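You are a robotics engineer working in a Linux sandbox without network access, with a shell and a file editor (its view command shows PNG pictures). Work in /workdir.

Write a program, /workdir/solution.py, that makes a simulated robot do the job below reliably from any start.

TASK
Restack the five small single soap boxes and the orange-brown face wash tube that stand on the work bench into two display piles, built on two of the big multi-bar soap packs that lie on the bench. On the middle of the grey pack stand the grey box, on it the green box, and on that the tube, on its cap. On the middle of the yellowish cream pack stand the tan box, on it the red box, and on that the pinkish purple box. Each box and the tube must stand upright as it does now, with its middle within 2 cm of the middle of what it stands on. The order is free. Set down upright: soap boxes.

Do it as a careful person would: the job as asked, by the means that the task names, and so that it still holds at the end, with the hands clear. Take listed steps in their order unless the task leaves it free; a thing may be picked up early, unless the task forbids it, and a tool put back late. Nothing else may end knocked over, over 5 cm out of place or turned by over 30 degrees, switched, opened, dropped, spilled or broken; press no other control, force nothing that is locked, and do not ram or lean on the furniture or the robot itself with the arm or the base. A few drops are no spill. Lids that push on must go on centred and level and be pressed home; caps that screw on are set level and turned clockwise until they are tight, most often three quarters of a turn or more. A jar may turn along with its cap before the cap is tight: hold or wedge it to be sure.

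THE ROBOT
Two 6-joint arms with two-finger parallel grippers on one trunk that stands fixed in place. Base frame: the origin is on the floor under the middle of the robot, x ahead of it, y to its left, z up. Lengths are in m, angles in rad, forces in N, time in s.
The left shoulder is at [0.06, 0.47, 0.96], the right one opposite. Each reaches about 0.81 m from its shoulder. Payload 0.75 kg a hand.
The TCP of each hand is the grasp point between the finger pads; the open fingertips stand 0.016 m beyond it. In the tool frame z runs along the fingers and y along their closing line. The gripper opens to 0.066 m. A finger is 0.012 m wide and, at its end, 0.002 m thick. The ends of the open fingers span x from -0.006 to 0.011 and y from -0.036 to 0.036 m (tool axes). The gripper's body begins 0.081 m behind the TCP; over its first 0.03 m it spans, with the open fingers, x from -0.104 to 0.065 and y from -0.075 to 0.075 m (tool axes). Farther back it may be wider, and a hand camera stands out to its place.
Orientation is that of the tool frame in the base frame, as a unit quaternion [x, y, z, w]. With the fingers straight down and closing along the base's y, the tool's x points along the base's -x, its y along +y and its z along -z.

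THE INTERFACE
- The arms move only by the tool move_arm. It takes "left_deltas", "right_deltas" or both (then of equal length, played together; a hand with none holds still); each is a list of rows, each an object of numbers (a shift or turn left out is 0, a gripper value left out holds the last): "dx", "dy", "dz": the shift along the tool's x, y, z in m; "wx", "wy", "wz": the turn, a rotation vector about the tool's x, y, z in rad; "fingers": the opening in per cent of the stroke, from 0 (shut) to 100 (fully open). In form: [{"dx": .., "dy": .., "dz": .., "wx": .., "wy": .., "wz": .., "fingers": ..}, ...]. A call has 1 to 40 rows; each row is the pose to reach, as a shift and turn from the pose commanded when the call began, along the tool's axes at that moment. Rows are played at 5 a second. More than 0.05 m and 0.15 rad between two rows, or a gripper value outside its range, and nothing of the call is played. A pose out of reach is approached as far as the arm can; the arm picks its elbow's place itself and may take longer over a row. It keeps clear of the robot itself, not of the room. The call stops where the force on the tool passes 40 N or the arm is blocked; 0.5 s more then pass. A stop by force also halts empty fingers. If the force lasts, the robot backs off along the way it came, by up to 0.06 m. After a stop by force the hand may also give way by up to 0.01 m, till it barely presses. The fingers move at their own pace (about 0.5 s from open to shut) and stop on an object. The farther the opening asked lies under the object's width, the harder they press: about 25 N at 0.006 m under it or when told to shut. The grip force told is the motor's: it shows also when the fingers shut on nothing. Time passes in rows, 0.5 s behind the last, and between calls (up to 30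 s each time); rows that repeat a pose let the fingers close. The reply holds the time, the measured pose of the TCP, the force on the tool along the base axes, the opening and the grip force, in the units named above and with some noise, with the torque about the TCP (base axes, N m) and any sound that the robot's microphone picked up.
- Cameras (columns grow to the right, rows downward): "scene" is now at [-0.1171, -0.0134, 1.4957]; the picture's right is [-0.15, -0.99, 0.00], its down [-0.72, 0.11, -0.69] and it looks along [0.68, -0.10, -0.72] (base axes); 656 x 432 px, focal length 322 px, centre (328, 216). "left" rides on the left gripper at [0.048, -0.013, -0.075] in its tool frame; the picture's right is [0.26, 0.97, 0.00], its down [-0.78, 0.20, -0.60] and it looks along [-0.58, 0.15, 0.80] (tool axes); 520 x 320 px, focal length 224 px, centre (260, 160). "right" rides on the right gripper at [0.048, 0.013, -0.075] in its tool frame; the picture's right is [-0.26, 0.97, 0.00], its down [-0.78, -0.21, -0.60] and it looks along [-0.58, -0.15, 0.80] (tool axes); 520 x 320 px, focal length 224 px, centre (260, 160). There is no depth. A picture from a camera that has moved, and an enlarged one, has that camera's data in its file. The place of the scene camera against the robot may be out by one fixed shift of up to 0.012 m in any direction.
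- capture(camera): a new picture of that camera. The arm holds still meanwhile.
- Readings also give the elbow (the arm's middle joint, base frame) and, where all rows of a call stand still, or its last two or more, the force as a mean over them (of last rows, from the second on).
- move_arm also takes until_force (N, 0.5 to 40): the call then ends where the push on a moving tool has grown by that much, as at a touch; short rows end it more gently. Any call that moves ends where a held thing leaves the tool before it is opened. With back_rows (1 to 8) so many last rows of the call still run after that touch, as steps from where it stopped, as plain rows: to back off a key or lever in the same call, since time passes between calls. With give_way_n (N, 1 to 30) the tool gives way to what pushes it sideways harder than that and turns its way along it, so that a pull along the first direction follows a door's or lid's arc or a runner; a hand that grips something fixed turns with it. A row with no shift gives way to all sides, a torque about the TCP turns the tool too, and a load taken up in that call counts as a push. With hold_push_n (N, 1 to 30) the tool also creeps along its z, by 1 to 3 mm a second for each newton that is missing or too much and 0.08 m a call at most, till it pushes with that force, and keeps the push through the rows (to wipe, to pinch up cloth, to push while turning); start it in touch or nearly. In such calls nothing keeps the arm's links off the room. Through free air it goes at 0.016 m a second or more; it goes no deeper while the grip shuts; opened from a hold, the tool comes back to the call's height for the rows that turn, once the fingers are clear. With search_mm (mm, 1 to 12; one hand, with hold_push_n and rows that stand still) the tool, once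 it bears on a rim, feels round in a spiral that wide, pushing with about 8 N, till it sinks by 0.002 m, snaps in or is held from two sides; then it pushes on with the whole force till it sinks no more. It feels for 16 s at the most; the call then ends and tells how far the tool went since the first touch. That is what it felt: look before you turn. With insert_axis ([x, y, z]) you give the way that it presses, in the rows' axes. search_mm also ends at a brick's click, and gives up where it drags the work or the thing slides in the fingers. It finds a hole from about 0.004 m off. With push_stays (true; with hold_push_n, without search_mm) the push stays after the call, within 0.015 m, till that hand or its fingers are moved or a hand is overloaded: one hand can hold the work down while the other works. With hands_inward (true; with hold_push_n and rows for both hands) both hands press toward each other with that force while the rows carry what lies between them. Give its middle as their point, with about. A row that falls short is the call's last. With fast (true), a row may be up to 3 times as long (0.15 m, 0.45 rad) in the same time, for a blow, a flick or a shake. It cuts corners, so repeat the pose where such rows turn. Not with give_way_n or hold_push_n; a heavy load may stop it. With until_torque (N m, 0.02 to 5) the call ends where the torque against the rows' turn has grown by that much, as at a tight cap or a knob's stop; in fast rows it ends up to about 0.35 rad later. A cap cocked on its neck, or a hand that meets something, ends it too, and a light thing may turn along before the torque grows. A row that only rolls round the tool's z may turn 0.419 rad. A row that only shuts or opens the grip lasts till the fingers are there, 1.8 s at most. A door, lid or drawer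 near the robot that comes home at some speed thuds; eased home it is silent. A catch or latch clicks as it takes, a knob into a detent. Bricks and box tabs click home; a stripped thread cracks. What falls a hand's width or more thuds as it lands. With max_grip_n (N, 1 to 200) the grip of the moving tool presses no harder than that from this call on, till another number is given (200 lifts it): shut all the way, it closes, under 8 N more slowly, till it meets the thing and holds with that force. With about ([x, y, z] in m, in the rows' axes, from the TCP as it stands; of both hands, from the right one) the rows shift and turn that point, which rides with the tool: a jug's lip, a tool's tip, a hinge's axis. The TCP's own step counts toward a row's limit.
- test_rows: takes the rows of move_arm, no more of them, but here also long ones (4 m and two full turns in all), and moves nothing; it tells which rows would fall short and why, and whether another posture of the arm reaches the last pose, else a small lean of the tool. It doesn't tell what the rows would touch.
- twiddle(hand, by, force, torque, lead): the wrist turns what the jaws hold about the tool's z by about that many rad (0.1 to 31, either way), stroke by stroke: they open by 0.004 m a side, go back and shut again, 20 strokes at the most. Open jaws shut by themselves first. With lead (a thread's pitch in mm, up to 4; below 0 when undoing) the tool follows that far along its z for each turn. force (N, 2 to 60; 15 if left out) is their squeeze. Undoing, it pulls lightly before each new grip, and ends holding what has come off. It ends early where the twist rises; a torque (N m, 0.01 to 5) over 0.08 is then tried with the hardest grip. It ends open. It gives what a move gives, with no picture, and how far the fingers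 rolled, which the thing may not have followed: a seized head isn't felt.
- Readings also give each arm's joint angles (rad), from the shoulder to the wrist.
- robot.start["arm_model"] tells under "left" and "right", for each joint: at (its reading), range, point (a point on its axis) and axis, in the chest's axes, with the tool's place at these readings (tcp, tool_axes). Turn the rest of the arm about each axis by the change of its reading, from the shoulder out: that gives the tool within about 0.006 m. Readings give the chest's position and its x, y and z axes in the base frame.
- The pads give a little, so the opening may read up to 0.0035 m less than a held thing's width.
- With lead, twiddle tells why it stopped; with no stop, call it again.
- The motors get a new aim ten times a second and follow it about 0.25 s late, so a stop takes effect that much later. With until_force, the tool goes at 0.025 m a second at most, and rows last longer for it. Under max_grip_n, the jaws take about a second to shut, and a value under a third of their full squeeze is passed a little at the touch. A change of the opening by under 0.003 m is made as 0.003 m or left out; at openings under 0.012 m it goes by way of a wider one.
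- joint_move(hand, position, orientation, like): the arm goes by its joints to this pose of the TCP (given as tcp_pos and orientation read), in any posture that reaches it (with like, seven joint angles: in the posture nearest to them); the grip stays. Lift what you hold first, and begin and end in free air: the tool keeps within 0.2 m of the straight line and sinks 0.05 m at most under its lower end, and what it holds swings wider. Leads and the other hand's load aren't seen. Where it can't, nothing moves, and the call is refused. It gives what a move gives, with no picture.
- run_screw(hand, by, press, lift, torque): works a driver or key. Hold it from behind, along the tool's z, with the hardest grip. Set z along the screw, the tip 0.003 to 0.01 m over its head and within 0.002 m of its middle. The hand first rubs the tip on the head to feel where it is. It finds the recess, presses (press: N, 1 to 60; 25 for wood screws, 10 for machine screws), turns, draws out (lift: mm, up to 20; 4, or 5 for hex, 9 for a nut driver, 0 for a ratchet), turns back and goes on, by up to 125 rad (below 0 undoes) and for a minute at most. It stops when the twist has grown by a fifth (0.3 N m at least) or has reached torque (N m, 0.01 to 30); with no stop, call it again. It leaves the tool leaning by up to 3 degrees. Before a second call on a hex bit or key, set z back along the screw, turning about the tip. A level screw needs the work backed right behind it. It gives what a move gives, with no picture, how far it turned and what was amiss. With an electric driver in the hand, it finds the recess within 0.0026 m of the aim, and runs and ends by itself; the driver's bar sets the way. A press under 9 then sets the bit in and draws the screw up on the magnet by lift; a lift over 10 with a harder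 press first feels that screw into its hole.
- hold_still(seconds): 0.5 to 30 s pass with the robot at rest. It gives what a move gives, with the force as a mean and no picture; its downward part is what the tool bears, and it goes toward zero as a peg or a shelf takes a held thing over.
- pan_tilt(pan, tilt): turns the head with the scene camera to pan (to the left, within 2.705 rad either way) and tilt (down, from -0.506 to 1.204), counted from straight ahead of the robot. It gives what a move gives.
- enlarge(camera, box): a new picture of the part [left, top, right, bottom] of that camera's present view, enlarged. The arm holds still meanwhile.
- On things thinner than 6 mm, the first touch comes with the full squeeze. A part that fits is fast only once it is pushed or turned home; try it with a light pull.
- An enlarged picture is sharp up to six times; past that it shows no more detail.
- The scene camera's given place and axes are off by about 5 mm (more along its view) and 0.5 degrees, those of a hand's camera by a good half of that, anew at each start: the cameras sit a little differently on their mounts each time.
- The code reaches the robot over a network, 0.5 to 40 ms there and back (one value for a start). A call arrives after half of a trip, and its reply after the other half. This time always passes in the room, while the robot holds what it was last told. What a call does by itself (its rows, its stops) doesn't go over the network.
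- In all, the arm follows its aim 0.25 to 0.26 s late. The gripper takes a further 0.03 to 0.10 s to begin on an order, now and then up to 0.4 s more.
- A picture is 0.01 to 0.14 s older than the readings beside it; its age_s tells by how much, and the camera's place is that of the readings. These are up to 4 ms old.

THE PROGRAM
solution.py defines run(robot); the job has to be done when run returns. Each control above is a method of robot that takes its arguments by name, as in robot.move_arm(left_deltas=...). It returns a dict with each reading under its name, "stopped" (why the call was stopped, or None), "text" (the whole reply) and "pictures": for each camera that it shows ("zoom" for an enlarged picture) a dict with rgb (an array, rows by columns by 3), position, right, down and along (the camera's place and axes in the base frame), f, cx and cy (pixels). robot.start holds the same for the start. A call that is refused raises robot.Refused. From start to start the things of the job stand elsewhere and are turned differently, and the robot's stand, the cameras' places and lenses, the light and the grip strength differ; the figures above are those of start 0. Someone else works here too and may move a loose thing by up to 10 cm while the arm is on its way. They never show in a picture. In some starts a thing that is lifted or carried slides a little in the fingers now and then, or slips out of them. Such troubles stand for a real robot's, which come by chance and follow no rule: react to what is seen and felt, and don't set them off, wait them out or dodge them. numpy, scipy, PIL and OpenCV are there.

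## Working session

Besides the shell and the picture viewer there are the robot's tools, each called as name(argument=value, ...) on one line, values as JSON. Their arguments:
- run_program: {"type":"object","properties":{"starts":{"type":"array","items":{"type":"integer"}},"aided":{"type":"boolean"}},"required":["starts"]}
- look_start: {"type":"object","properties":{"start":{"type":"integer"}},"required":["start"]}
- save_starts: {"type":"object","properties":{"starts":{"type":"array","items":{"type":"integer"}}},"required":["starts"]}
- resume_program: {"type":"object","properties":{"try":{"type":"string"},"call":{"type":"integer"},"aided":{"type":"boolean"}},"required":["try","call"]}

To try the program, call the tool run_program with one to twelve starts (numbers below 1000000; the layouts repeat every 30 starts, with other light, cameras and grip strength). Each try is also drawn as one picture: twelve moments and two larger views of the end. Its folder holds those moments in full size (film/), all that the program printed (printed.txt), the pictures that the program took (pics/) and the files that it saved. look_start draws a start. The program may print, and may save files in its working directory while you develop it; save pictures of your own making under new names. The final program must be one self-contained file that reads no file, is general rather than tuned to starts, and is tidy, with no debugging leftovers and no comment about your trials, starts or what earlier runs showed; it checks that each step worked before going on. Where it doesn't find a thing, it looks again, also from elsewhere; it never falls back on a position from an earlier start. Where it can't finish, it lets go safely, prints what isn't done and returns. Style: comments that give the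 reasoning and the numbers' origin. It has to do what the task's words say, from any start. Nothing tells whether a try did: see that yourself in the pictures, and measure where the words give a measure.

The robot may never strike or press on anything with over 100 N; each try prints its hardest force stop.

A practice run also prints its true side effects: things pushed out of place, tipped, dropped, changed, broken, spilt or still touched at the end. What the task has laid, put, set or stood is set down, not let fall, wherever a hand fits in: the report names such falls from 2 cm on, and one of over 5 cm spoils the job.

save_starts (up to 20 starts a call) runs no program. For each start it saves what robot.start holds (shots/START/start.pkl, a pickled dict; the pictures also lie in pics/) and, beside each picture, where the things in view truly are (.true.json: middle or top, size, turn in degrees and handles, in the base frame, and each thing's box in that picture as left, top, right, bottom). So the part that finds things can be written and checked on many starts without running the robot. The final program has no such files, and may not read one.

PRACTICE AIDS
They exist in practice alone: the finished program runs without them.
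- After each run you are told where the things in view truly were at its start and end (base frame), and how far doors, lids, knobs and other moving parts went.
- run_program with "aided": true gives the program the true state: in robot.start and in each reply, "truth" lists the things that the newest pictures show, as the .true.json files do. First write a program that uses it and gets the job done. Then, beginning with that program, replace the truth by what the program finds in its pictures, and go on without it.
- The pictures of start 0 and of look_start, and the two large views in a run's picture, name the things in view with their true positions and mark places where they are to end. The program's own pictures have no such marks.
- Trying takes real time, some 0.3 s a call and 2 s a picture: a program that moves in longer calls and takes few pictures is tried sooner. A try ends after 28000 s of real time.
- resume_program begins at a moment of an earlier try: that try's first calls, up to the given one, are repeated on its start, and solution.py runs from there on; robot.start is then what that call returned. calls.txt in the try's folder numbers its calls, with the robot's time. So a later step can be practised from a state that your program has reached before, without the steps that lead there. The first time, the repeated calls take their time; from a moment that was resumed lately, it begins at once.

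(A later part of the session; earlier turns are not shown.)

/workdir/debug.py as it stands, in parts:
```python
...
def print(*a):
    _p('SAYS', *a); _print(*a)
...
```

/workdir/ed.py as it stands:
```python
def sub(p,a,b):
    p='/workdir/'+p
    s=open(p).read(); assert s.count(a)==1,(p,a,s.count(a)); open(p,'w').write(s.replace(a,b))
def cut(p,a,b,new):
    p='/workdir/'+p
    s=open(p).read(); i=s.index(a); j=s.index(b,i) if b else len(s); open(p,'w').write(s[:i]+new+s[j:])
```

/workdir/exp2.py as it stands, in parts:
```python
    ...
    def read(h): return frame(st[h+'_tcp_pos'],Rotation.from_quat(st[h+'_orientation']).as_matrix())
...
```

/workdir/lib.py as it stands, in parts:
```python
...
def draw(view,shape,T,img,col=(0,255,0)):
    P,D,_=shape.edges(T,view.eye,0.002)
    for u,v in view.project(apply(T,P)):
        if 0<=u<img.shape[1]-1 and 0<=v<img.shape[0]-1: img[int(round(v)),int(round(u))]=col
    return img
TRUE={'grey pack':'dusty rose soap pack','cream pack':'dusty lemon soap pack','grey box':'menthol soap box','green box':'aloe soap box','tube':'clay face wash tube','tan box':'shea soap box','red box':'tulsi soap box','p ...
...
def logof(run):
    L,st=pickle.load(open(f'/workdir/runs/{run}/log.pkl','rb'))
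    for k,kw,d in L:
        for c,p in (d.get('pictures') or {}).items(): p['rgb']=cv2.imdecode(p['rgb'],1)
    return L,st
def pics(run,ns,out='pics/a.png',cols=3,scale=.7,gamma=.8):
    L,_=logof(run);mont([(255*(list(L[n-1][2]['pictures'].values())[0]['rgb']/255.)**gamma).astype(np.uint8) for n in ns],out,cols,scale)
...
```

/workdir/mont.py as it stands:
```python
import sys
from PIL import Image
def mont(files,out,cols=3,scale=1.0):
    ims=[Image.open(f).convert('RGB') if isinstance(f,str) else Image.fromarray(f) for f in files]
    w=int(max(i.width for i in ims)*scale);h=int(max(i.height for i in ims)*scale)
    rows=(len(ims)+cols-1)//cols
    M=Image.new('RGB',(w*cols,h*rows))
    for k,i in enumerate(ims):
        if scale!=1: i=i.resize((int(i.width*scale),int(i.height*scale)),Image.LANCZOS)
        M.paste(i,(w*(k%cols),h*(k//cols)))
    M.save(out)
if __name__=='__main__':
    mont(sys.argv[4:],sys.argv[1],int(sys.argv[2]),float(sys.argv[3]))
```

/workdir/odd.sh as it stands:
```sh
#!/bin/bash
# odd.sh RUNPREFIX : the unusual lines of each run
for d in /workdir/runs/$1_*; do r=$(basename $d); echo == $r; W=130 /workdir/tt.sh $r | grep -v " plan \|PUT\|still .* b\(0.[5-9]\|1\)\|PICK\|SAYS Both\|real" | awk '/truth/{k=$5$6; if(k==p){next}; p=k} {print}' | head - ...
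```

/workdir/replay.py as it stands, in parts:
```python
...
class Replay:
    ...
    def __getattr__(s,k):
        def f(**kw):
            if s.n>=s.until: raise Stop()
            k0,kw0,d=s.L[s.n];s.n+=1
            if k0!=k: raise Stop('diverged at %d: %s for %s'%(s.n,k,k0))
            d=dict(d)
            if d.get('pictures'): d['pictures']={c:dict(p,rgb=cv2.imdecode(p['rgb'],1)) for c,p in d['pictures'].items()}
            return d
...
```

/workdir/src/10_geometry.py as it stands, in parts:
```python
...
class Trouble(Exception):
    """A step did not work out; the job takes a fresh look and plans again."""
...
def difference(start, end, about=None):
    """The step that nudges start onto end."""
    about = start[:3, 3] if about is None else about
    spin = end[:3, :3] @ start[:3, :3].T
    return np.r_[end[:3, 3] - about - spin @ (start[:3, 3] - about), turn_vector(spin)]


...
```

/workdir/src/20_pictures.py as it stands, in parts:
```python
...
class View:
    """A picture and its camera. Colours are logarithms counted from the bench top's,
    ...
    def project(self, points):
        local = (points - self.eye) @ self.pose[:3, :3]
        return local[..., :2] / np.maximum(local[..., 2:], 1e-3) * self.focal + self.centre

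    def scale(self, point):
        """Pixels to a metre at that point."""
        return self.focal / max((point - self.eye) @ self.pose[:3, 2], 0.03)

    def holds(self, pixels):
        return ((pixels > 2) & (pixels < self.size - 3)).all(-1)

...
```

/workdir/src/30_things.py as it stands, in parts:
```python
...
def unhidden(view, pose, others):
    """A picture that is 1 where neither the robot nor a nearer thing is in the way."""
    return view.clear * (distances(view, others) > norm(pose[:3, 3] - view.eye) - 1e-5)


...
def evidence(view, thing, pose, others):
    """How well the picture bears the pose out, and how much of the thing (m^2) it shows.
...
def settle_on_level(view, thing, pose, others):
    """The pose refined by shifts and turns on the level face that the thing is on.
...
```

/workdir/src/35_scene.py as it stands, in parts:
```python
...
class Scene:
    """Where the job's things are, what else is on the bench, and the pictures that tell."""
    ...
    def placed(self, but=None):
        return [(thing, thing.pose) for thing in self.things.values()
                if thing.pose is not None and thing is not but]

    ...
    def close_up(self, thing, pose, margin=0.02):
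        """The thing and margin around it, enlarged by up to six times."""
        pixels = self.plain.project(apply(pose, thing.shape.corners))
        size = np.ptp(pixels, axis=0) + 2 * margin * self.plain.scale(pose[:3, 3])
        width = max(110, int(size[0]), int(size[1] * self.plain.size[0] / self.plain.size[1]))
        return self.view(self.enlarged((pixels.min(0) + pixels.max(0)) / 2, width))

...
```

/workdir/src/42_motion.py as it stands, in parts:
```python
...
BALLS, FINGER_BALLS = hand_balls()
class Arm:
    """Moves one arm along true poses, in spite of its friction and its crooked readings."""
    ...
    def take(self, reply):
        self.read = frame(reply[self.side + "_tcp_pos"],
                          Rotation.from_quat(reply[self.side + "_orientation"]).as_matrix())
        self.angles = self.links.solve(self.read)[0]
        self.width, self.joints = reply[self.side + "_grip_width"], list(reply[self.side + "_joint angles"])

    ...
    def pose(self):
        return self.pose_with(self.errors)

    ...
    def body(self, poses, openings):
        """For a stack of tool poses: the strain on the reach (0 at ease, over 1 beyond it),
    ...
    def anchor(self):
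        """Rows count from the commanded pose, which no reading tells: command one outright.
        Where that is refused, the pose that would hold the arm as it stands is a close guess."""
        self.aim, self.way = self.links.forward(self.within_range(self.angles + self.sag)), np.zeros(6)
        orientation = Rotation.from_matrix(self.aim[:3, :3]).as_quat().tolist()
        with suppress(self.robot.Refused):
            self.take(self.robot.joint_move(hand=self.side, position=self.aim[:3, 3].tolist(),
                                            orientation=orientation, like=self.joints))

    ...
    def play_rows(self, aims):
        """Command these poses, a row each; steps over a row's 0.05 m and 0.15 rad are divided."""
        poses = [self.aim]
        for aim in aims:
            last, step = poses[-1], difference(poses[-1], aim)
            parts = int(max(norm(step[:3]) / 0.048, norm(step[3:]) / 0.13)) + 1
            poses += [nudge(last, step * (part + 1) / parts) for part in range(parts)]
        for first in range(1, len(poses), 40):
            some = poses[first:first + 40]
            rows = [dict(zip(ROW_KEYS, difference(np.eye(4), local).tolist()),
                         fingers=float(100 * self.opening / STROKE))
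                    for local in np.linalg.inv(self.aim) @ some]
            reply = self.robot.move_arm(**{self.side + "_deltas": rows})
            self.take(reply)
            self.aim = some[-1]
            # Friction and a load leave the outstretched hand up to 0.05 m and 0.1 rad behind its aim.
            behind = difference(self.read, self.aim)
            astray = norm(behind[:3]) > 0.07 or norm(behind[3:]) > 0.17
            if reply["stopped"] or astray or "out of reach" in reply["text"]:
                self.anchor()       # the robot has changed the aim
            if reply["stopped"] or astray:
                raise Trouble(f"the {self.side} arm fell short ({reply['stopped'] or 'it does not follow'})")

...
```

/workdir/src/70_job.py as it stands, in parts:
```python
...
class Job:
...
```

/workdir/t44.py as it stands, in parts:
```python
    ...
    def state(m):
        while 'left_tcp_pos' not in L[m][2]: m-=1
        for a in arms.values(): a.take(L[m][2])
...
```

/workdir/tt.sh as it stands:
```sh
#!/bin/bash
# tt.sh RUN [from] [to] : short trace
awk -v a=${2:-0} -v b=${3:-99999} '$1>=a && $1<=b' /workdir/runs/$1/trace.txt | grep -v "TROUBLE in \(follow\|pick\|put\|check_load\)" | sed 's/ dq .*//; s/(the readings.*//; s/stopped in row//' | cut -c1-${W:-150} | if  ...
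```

```bash
cd /workdir && ./odd.sh 021; W=140 ./tt.sh 020_start84 160 225; grep "  still grey" runs/020_start84/trace.txt | head -20
```

```text
== 021_start87
== 021_start88
== 021_start89
344 315.6   load [4.5 -0.2 -3.2|0.1 1.1 -0.0] b0.82 a55 w33.8 err [-0.  -1.3 -1.1] tilt 3/2.3
== 021_start90
== 021_start91
== 021_start94
242 221.1 !! stopped  10 (right hand): the held thing left the tool; the commanded pose is now the measured one
243 221.8 SAYS Trouble: the right arm fell short ( 10 (right hand): the held thing left the tool; the commanded pose is now the me
260 229.0   find red box 1.86 known err [ 1.3 -0.1 -0.3] tilt 0/0.0 [0.438, -0.35, 0.882] 0
331 300.7   load [4.2 -0.2 4.4|0.1 -2.8 -0.0] b1.12 a17 w36.4 err [-0.5 -0.3 -0.7] tilt 3/2.5
384 352.2   load [1.9 -0.2 -6.7|-6.0 -0.2 -3.4] b0.99 a13 w48.1 err [-1.7  0.1  1. ] tilt 1/0.9
160 153.9   sight green box [0.3 0.0 -0.6|0.1 0.1 -0.1] greex1.04/33 tan x1.05/24 creak0.63/99 greyk0.76/94 greyx0.59/7
160 153.9 PICK left green box lean 38 head -90 [18.  0.  0.] 0.066
165 157.9   sight green box [0.0 -0.2 -0.2|0.0 0.0 -0.0] greex1.08/57
167 160.1   sight green box [0.0 -0.0 -0.1|0.0 0.0 -0.0] greex1.17/35
171 163.7   sight green box [-0.1 -0.0 -0.0|-0.0 0.0 -0.0] greex1.28/24
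173 165.5   load [-0.4 0.8 -0.9|-0.4 -0.1 0.2] b1.12 a24 w36.2 err [-0.3  0.3 -0.3] tilt 0/0.4
175 167.5   load [0.0 -0.0 -0.6|-0.0 -0.3 0.0] b1.13 a24 w36.2 err [-0.8 -0.   0.4] tilt 0/0.3
177 170.6   load [-0.2 0.3 0.4|-0.0 0.6 0.0] b1.36 a23 w36.2 err [-0.5 -0.5 -0.1] tilt 0/0.7
179 173.8   load [0.2 0.1 1.6|-0.0 3.4 0.0] b1.10 a23 w36.2 err [-0.2 -1.  -0.9] tilt 3/3.7
181 173.8 PUT [ 586.8  131.5 1004.5]
182 173.8   watch [0.1 0.1 0.7|-0.0 -0.1 0.0] b1.22 a70 err [-0.1  0.1 -0.3] tilt 3/3.6 [ 588.9  131.7 1057.7]
185 177.7   load [-0.1 0.2 0.1|-0.0 0.5 0.0] b1.10 a24 w36.2 err [-0.1 -0.7 -1.1] tilt 1/0.3
186 177.7   watch [-0.2 0.1 0.7|-0.1 -0.1 0.0] b1.11 a69 err [-0.3 -0.7 -0.3] tilt 1/0.2 [ 586.7  131.9 1025.7]
189 180.3   load [0.0 -0.6 0.1|-0.0 0.3 -0.0] b1.06 a24 w36.2 err [-0.7 -1.   0.7] tilt 1/0.2
191 180.3   still grey box b0.15 a90 err [ 0.8 -0.  -0.5] tilt 0/0.0
191 180.3 SAYS Trouble: the grey box is no longer where it was.
192 180.3   load [0.3 0.0 0.3|0.0 -0.1 -0.0] b1.06 a24 w36.2 err [-0.7 -1.   0.3] tilt 1/0.1
199 180.3   still grey box b0.15 a92 err [ 0.8 -0.  -0.5] tilt 0/0.0
222 180.3   find grey box 0.81 known err [ 1.7  0.2 -1.3] tilt 0/0.0 [0.59, 0.121, 0.941] 0
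224 204.3   load [-0.0 -0.1 -1.0|0.0 -1.0 -0.0] b1.17 a24 w36.2 err [0.1 0.3 1.2] tilt 1/0.8
191 180.3   still grey box b0.15 a90 err [ 0.8 -0.  -0.5] tilt 0/0.0
199 180.3   still grey box b0.15 a92 err [ 0.8 -0.  -0.5] tilt 0/0.0
```

```bash
cd /workdir && export OMP_NUM_THREADS=1 OPENBLAS_NUM_THREADS=1 && W=140 ./tt.sh 020_start84 56 160 | grep -i "grey" | cut -c1-140 | head -30; cat > t45.py <<'P'
from lib import *
import sys
run,name=sys.argv[1],sys.argv[2]; L=logof(run)[0]; ims=[]
for n,(k,kw,d) in enumerate(L,1):
    if k=='enlarge' and int(sys.argv[3])<=n<=int(sys.argv[4]):
        p=d['pictures']['zoom']; v=View(p)
        for t in d['truth']:
            if t['name']==TRUE[name] and p['f']>1200 and np.abs(v.project(np.array(t['centre']))-v.size/2).max()<70:
                im=p['rgb'].copy(); cv2.putText(im,str(n),(5,30),0,1,(255,0,0),2); ims.append(im)
mont(ims[:12],'pics/a.png',4,0.6)
P
python t45.py 020_start84 "grey box" 1 200
```

```text
 60  66.6 plan grey box -> grey box 2.1 48
 64  72.0   sight grey box [0.0 0.1 0.0|0.0 -0.0 0.0] greyx1.06/57 tan x1.14/57 greex1.06/62 creak0.70/140 greyk0.69/77
 64  72.0 PICK left grey box lean 45 head -90 [0. 0. 0.] 0.066
 68  75.7   sight grey box [0.2 0.2 -0.3|0.0 0.0 0.0] greyx1.16/38
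 70  77.5   sight grey box [-0.1 0.1 -0.3|0.0 0.0 -0.0] greyx1.21/22
 72  79.1   sight grey box [-0.1 -0.3 -0.1|-0.0 0.0 -0.1] greyx0.98/22
113 114.0   sight tan box [-0.1 0.2 -0.5|-0.1 0.0 -0.0] tan x1.19/33 greex0.83/34 creak0.78/125 greyk0.43/16 greyx0.75/28
160 153.9   sight green box [0.3 0.0 -0.6|0.1 0.1 -0.1] greex1.04/33 tan x1.05/24 creak0.63/99 greyk0.76/94 greyx0.59/7
```

View /workdir/pics/a.png

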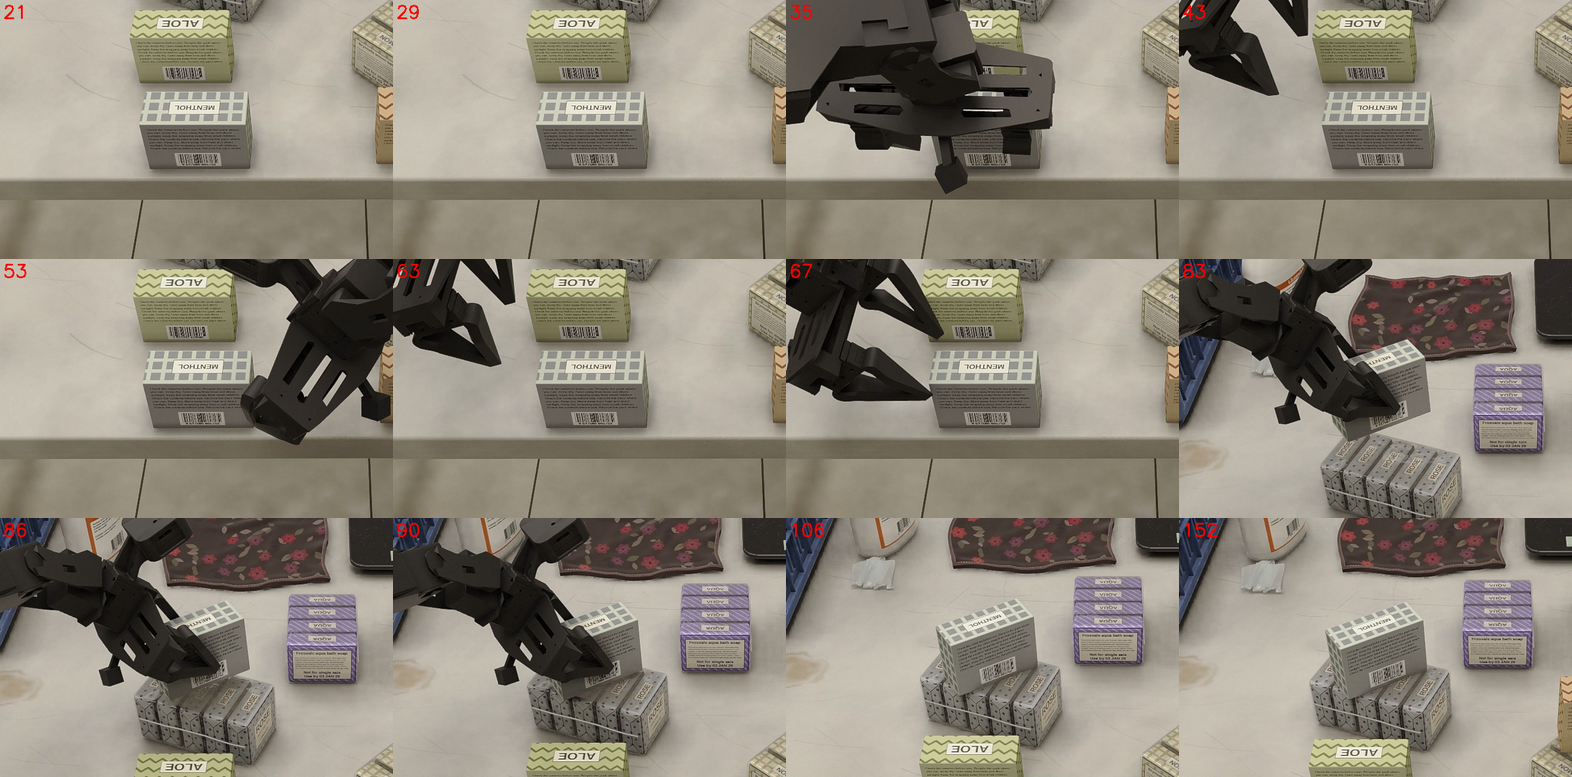

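```bash
cd /workdir && export OMP_NUM_THREADS=1 OPENBLAS_NUM_THREADS=1 && cat > replay2.py <<'P'
# replay a logged run through the present code; stops when the calls diverge
from lib import *
import lib,sys
np.set_printoptions(suppress=True,linewidth=200,precision=2)
class Stop(BaseException): pass
class Replay:
    Refused=KeyError
    def __init__(s,run,until):
        s.L,s.start=logof(run); s.n=0; s.until=until
    def __getattr__(s,k):
        def f(**kw):
            if s.n>=s.until: raise Stop()
            m=s.n
            if k in('move_arm','joint_move'):
                if s.L[m][0]!=k: return dict(s.last,text='')
            else:
                while s.L[m][0] in('move_arm','joint_move'): s.last=s.L[m][2]; m+=1
                if m>s.n:
                    for a in s.arms: a.take(s.last)
                if s.L[m][0]!=k: print('diverged at',m,k,s.L[m][0]); raise Stop()
            s.n=m+1; d=dict(s.L[m][2],text='')
            if 'left_tcp_pos' in d: s.last=d
            return d
        return f
def replay(run,until):
    R=Replay(run,until); J=Job(R); R.arms=J.scene.arms; lib.R=R
    try: J.run()
    except Stop: pass
    return J,R
P
cat > t46.py <<'P'
from replay2 import *
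orig=Scene.still_there; ims=[]
def st(s,th):
    if th.name=='grey box' and lib.R.n>100:
        n=lib.R.n; v=s.close_up(th,th.pose); lib.R.n=n; o=s.placed(th); p=settle_on_level(v,th,th.pose,o)
        print(n+1,'stored',np.round(evidence(v,th,th.pose,o),4),'fitted',np.round(evidence(v,th,p,o),4),difference(th.pose,p)*1e3)
        im=lib.R.L[n][2]['pictures']['zoom']['rgb'].copy(); im[unhidden(v,p,o)<1,0]=200; draw(v,th.shape,th.pose,im); ims.append(draw(v,th.shape,p,im,(255,255,0)))
    return orig(s,th)
Scene.still_there=st
replay('020_start84',200); mont(ims[-2:],'pics/a.png',2,1.3)
P
python t46.py
```

```text
Trouble: the left hand is held back.
diverged at 98 capture enlargeTraceback (most recent call last):
  File "/workdir/t46.py", line 10, in <module>
    replay('020_start84',200); mont(ims[-2:],'pics/a.png',2,1.3)
                               ~~~~^^^^^^^^^^^^^^^^^^^^^^^^^^^^^
  File "/workdir/mont.py", line 5, in mont
    w=int(max(i.width for i in ims)*scale);h=int(max(i.height for i in ims)*scale)
          ~~~^^^^^^^^^^^^^^^^^^^^^^
ValueError: max() iterable argument is empty
```

```bash
cd /workdir && export OMP_NUM_THREADS=1 OPENBLAS_NUM_THREADS=1 && python - <<'P'
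from ed import *
cut('replay2.py',"            if k in('move_arm','joint_move'):","            s.n=m+1","""            if k in('move_arm','joint_move'):
                while s.L[s.n][0] in('move_arm','joint_move'):
                    s.last=s.L[s.n][2]; s.n+=1
                    if s.last['stopped']: break
                for a in s.arms: a.take(s.last)
                return dict(s.last,text='')
            if s.L[m][0]!=k: print('diverged at',m,k,s.L[m][0]); raise Stop()
""")
sub('replay2.py',"def replay(","""def _rows(s,aims):
    r=s.robot.move_arm()
    s.aim=s.read
    if r['stopped']: s.robot.last=dict(r,stopped=None); raise Trouble('stopped')
Arm.play_rows=_rows; Arm.settle=lambda s,*a:_rows(s,0)
def replay(""")
P
python t46.py
```

```text
106 stored [0.37 0.01] fitted [0.88 0.01] [ 2.04 -1.44 -0.   -0.    0.    1.13]
152 stored [0.89 0.01] fitted [0.89 0.01] [ 0.05 -0.01 -0.   -0.    0.    0.26]
diverged at 158 capture enlarge
```

View /workdir/pics/a.png

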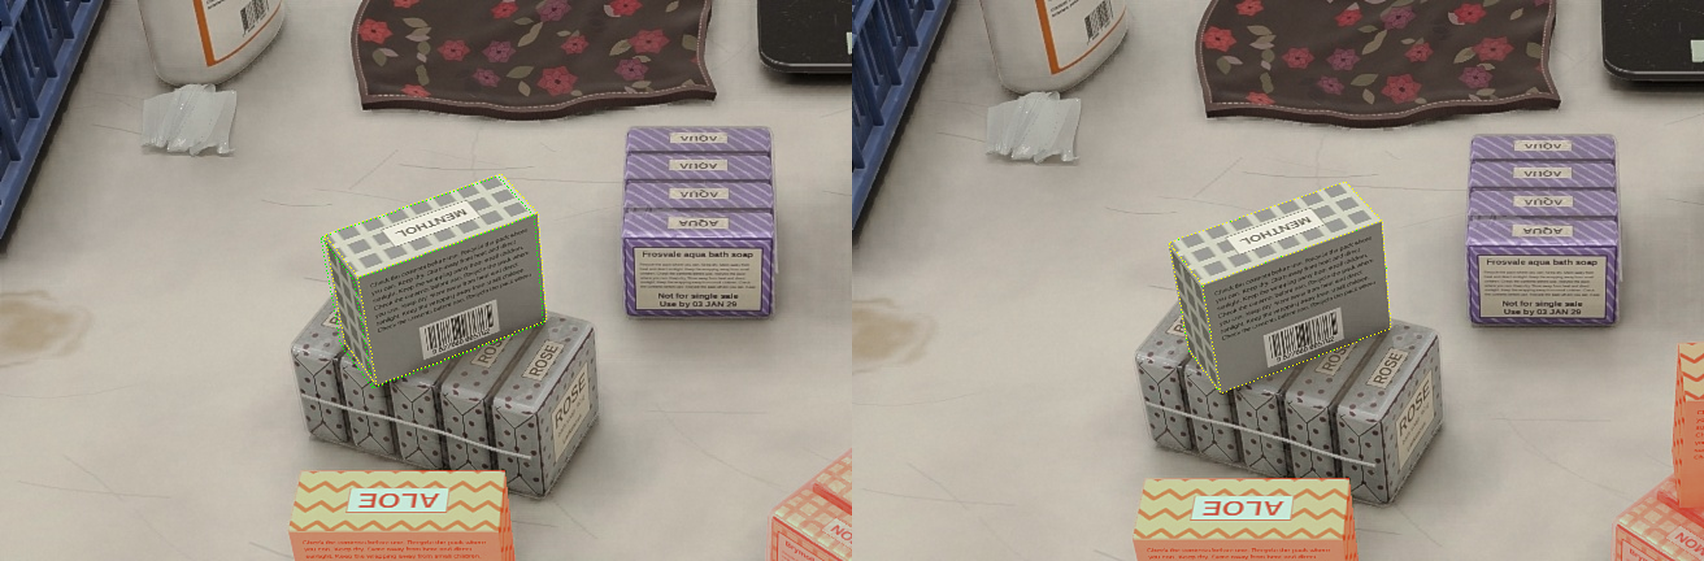

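```bash
cd /workdir && export OMP_NUM_THREADS=1 OPENBLAS_NUM_THREADS=1 && python - <<'P'
from ed import *
sub('replay2.py',"            if s.L[m][0]!=k: print(","""            if k=='enlarge':
                a=b=m
                while s.L[a-1][0]==k: a-=1
                while b<len(s.L) and s.L[b][0]==k: b+=1
                if a<b:
                    m=min(range(a,b),key=lambda i:np.abs(np.subtract(s.L[i][1]['box'],kw['box'])).sum()+.01*abs(i-m)); s.n=max(s.n,m+1); s.used=m; return s.L[m][2]
            else:
                while s.L[m][0]=='enlarge': m+=1
            if s.L[m][0]!=k: print(""")
sub('replay2.py',"                while s.L[s.n][0] in(","                while s.L[s.n][0]=='enlarge': s.n+=1\n                while s.L[s.n][0] in(")
sub('t46.py',"lib.R.L[n][2]","lib.R.L[lib.R.used][2]")
P
python t46.py
```

```text
113 stored [0.54 0.  ] fitted [0.61 0.  ] [ 1.19 -1.34 -0.   -0.    0.   16.71]
113 stored [0.54 0.  ] fitted [0.61 0.  ] [ 1.19 -1.34 -0.   -0.    0.   16.71]
Trouble: 'left'.
117 stored [0.53 0.  ] fitted [0.6 0. ] [ 0.95 -1.38 -0.   -0.    0.   22.97]
117 stored [0.53 0.  ] fitted [0.6 0. ] [ 0.95 -1.38 -0.   -0.    0.   22.97]
Trouble: 'left'.
diverged at 118 enlarge capture
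```

View /workdir/pics/a.png

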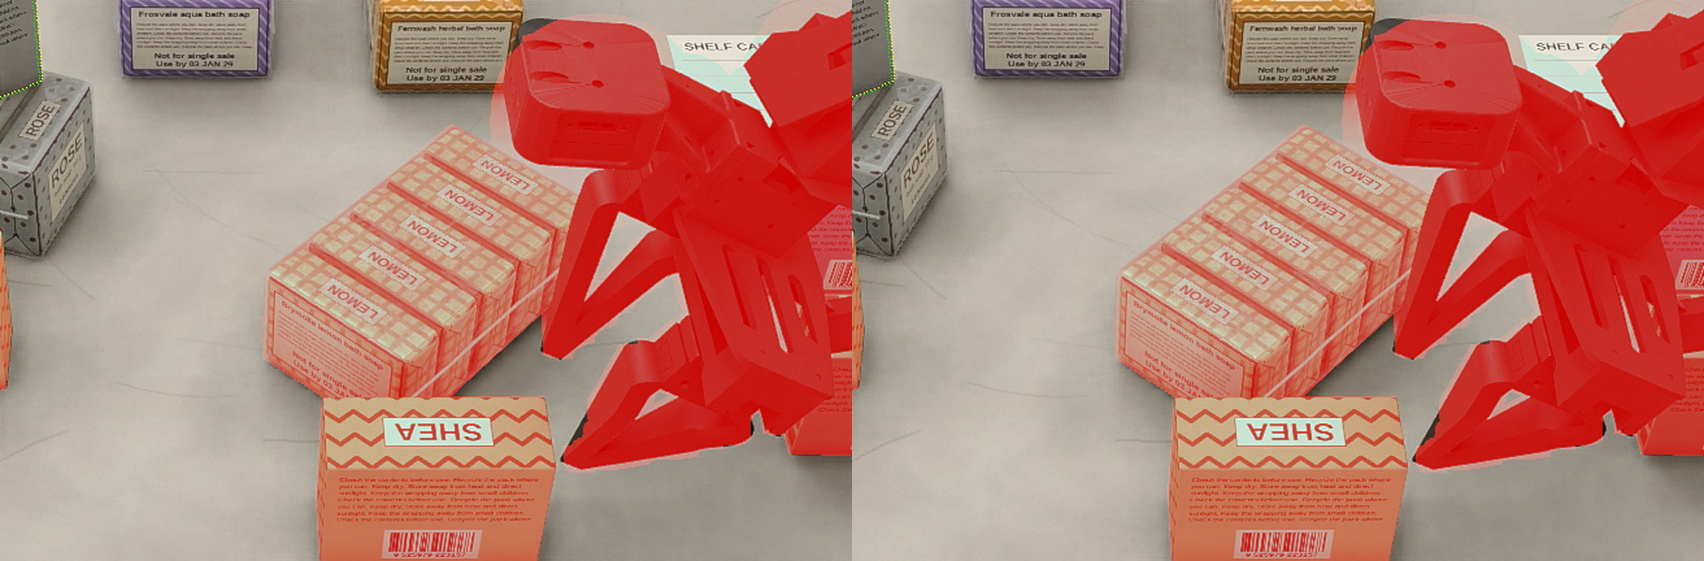

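```bash
cd /workdir && export OMP_NUM_THREADS=1 OPENBLAS_NUM_THREADS=1 && python - <<'P'
from ed import *
sub('replay2.py',"                while s.L[s.n][0]=='enlarge': s.n+=1\n","")
sub('t46.py',"    return orig(s,th)","""    return orig(s,th)
om=Arm.mask_in; arm_ims=[]
def mi(a,v):
    om(a,v)
    if 60<lib.R.n<190 and a.pose[0,3]>.32:
        _,(P,),r=a.body(a.pose[None],a.width); c=v.project(P[-12])
        if v.holds(c) and np.abs(c-v.size/2).max()<170:
            im=lib.R.L[lib.R.used][2]['pictures']['zoom']['rgb'].copy()
            for p,q in zip(P[FINGER_BALLS:],r[FINGER_BALLS:]): cv2.circle(im,tuple(v.project(p).astype(int).tolist()),int(q*v.scale(p)),(0,255,0),1)
            arm_ims.append(im)
Arm.mask_in=mi""")
s=open('t46.py').read(); open('t46.py','w').write(s+"mont(arm_ims[::max(1,len(arm_ims)//6)][:6],'pics/b.png',3,.8)\n")
P
python t46.py
```

```text
106 stored [0.37 0.01] fitted [0.88 0.01] [ 2.04 -1.44 -0.   -0.    0.    1.13]
152 stored [0.89 0.01] fitted [0.89 0.01] [ 0.05 -0.01 -0.   -0.    0.    0.26]
Trouble: 'right'.
164 stored [0.88 0.01] fitted [0.88 0.01] [-0.01  0.01 -0.   -0.    0.   -0.72]
Trouble: 'right'.
diverged at 166 enlarge capture
```

View /workdir/pics/a.png

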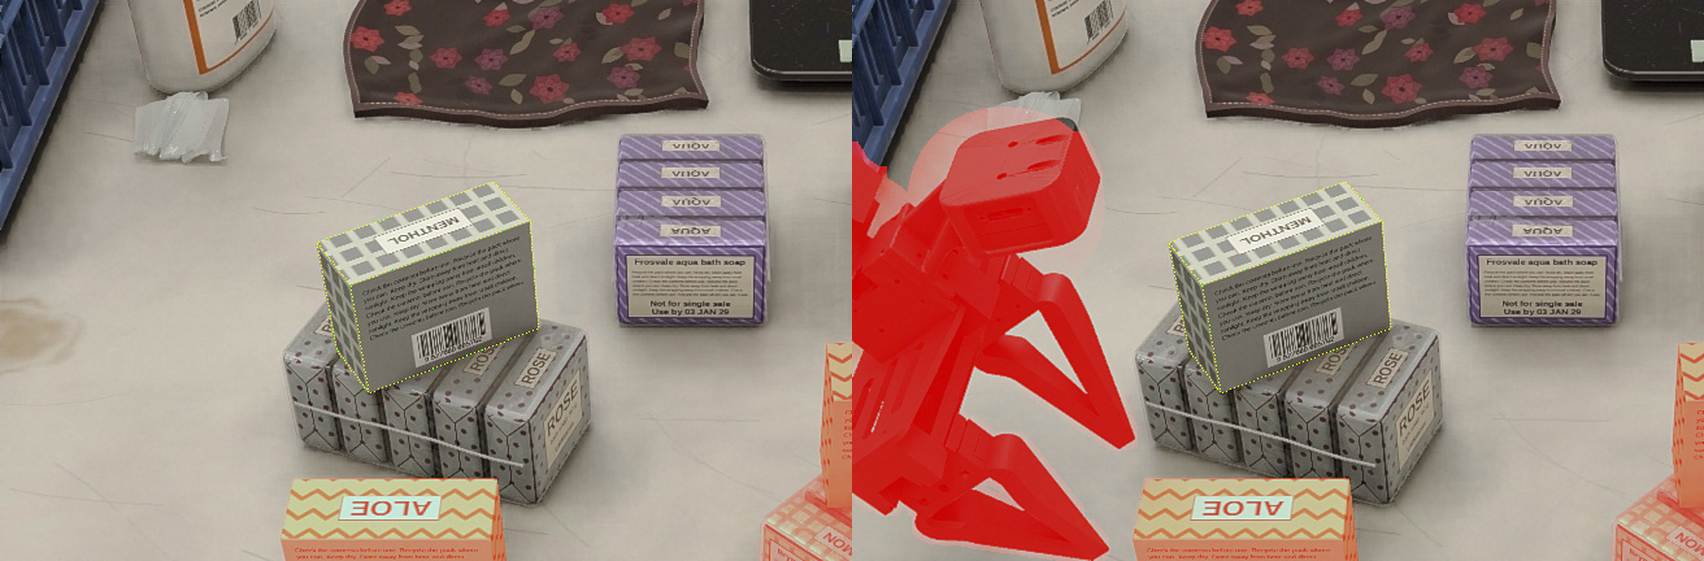

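View /workdir/pics/b.png

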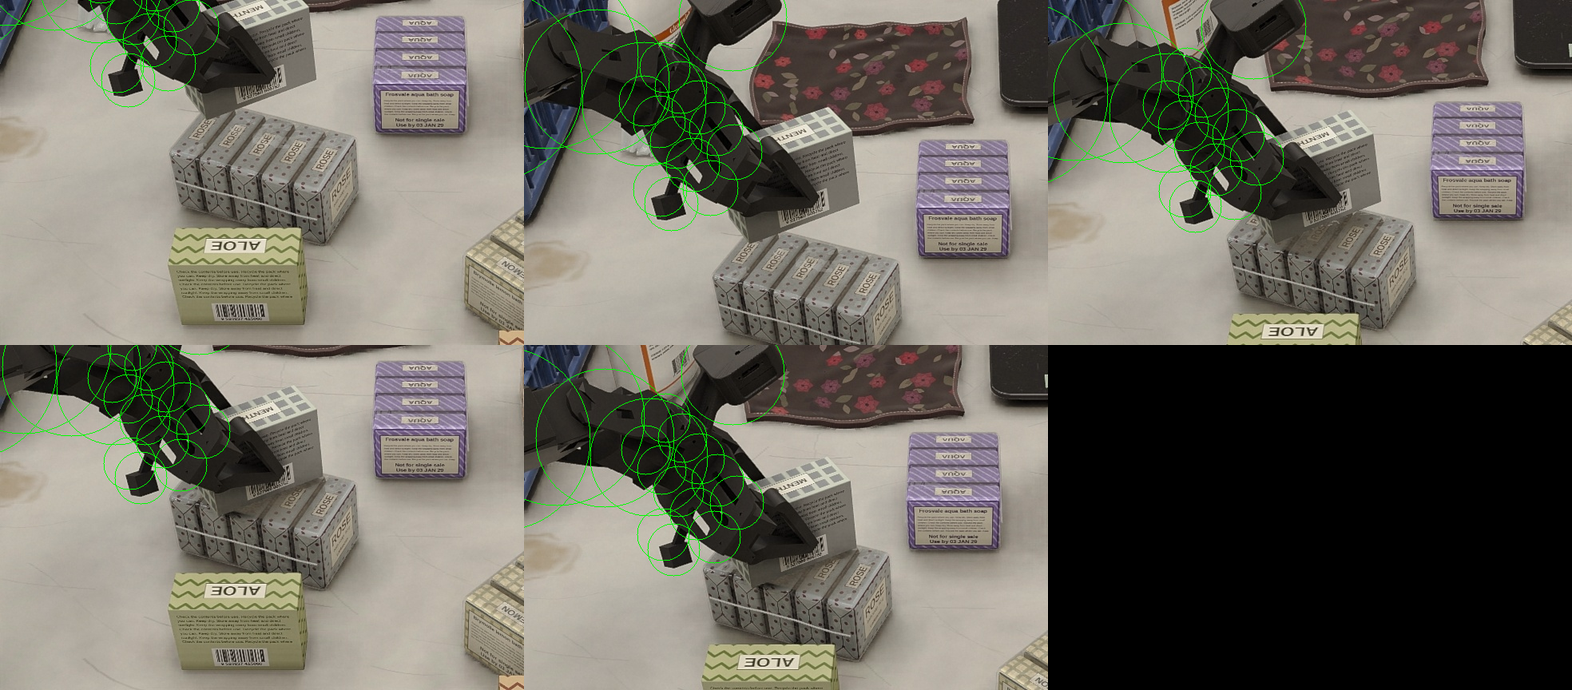

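```bash
cd /workdir; ls; ls runs; wc -l src/*; cat build.sh
```

```text
a.txt
b.txt
build.sh
cam.pkl
cam2.pkl
collect1.py
debug.py
ed.py
exp2.py
exp3.py
faces0.pkl
faces1.pkl
kin.py
lib.py
mont.py
mv.py
odd.sh
pics
replay.py
replay2.py
res0.pkl
res1.pkl
rs.py
runs
shots
solution.py
src
src_012
src_014
src_016
src_019
start0
t1.py
t10.py
t11.py
t11b.py
t12.py
t13.py
t14.py
t15.py
t16.py
t17.py
t18.py
t19.py
t2.py
t20.py
t21.py
t22.py
t23.py
t24.py
t25.py
t26.py
t27.py
t28.py
t29.py
t3.py
t30.py
t30b.py
t31.py
t32.py
t33.py
t34.py
t35.py
t36.py
t37.py
t38.py
t39.py
t4.py
t40.py
t41.py
t42.py
t43.py
t44.py
t45.py
t46.py
t5.py
t6.py
t7.py
t8.py
t9.py
tr.py
tt.sh
tubes.pkl
unused.py
vis0.py
003_start0
004_start0
004_start1
004_start10
004_start11
004_start2
004_start3
004_start4
004_start5
004_start6
004_start7
004_start8
004_start9
005_start4
005_start6
006_start1
007_start1
008_start1
008_start5
009_start0
009_start1
010_start2
010_start3
010_start4
010_start5
010_start6
010_start7
010_start8
010_start9
011_start10
011_start11
011_start14
011_start17
011_start2
011_start3
012_start10
012_start11
012_start17
012_start2
012_start22
012_start3
013_start31
013_start35
013_start36
013_start39
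014_start31
014_start35
014_start36
014_start39
015_start36
015_start39
015_start42
015_start44
016_start36
016_start39
016_start42
016_start44
017_start47
017_start72
017_start73
017_start75
017_start76
017_start78
018_start47
019_start72
019_start73
019_start75
019_start76
019_start78
019_start79
020_start80
020_start81
020_start83
020_start84
020_start85
020_start86
021_start87
021_start88
021_start89
021_start90
021_start91
021_start94
   179 src/10_geometry.py
   119 src/20_pictures.py
   472 src/30_things.py
   259 src/35_scene.py
    48 src/40_arm.py
   195 src/42_motion.py
   187 src/50_planning.py
   282 src/60_handling.py
   272 src/70_job.py
  2013 total
#!/bin/bash
# build.sh final | build.sh FLAGS
cd /workdir
python - "$1" <<'P'
import sys,glob
parts=[open(f).read().strip('\n') for f in sorted(glob.glob('src/[0-9]*.py'))]
s='\n\n\n'.join(parts)+'\n'
if sys.argv[1]!='final': s+=open('debug.py').read()+'_FLAGS = %r\n'%sys.argv[1]
compile(s,'solution.py','exec');open('solution.py','w').write(s);print(len(s.splitlines()),'lines')
P
```

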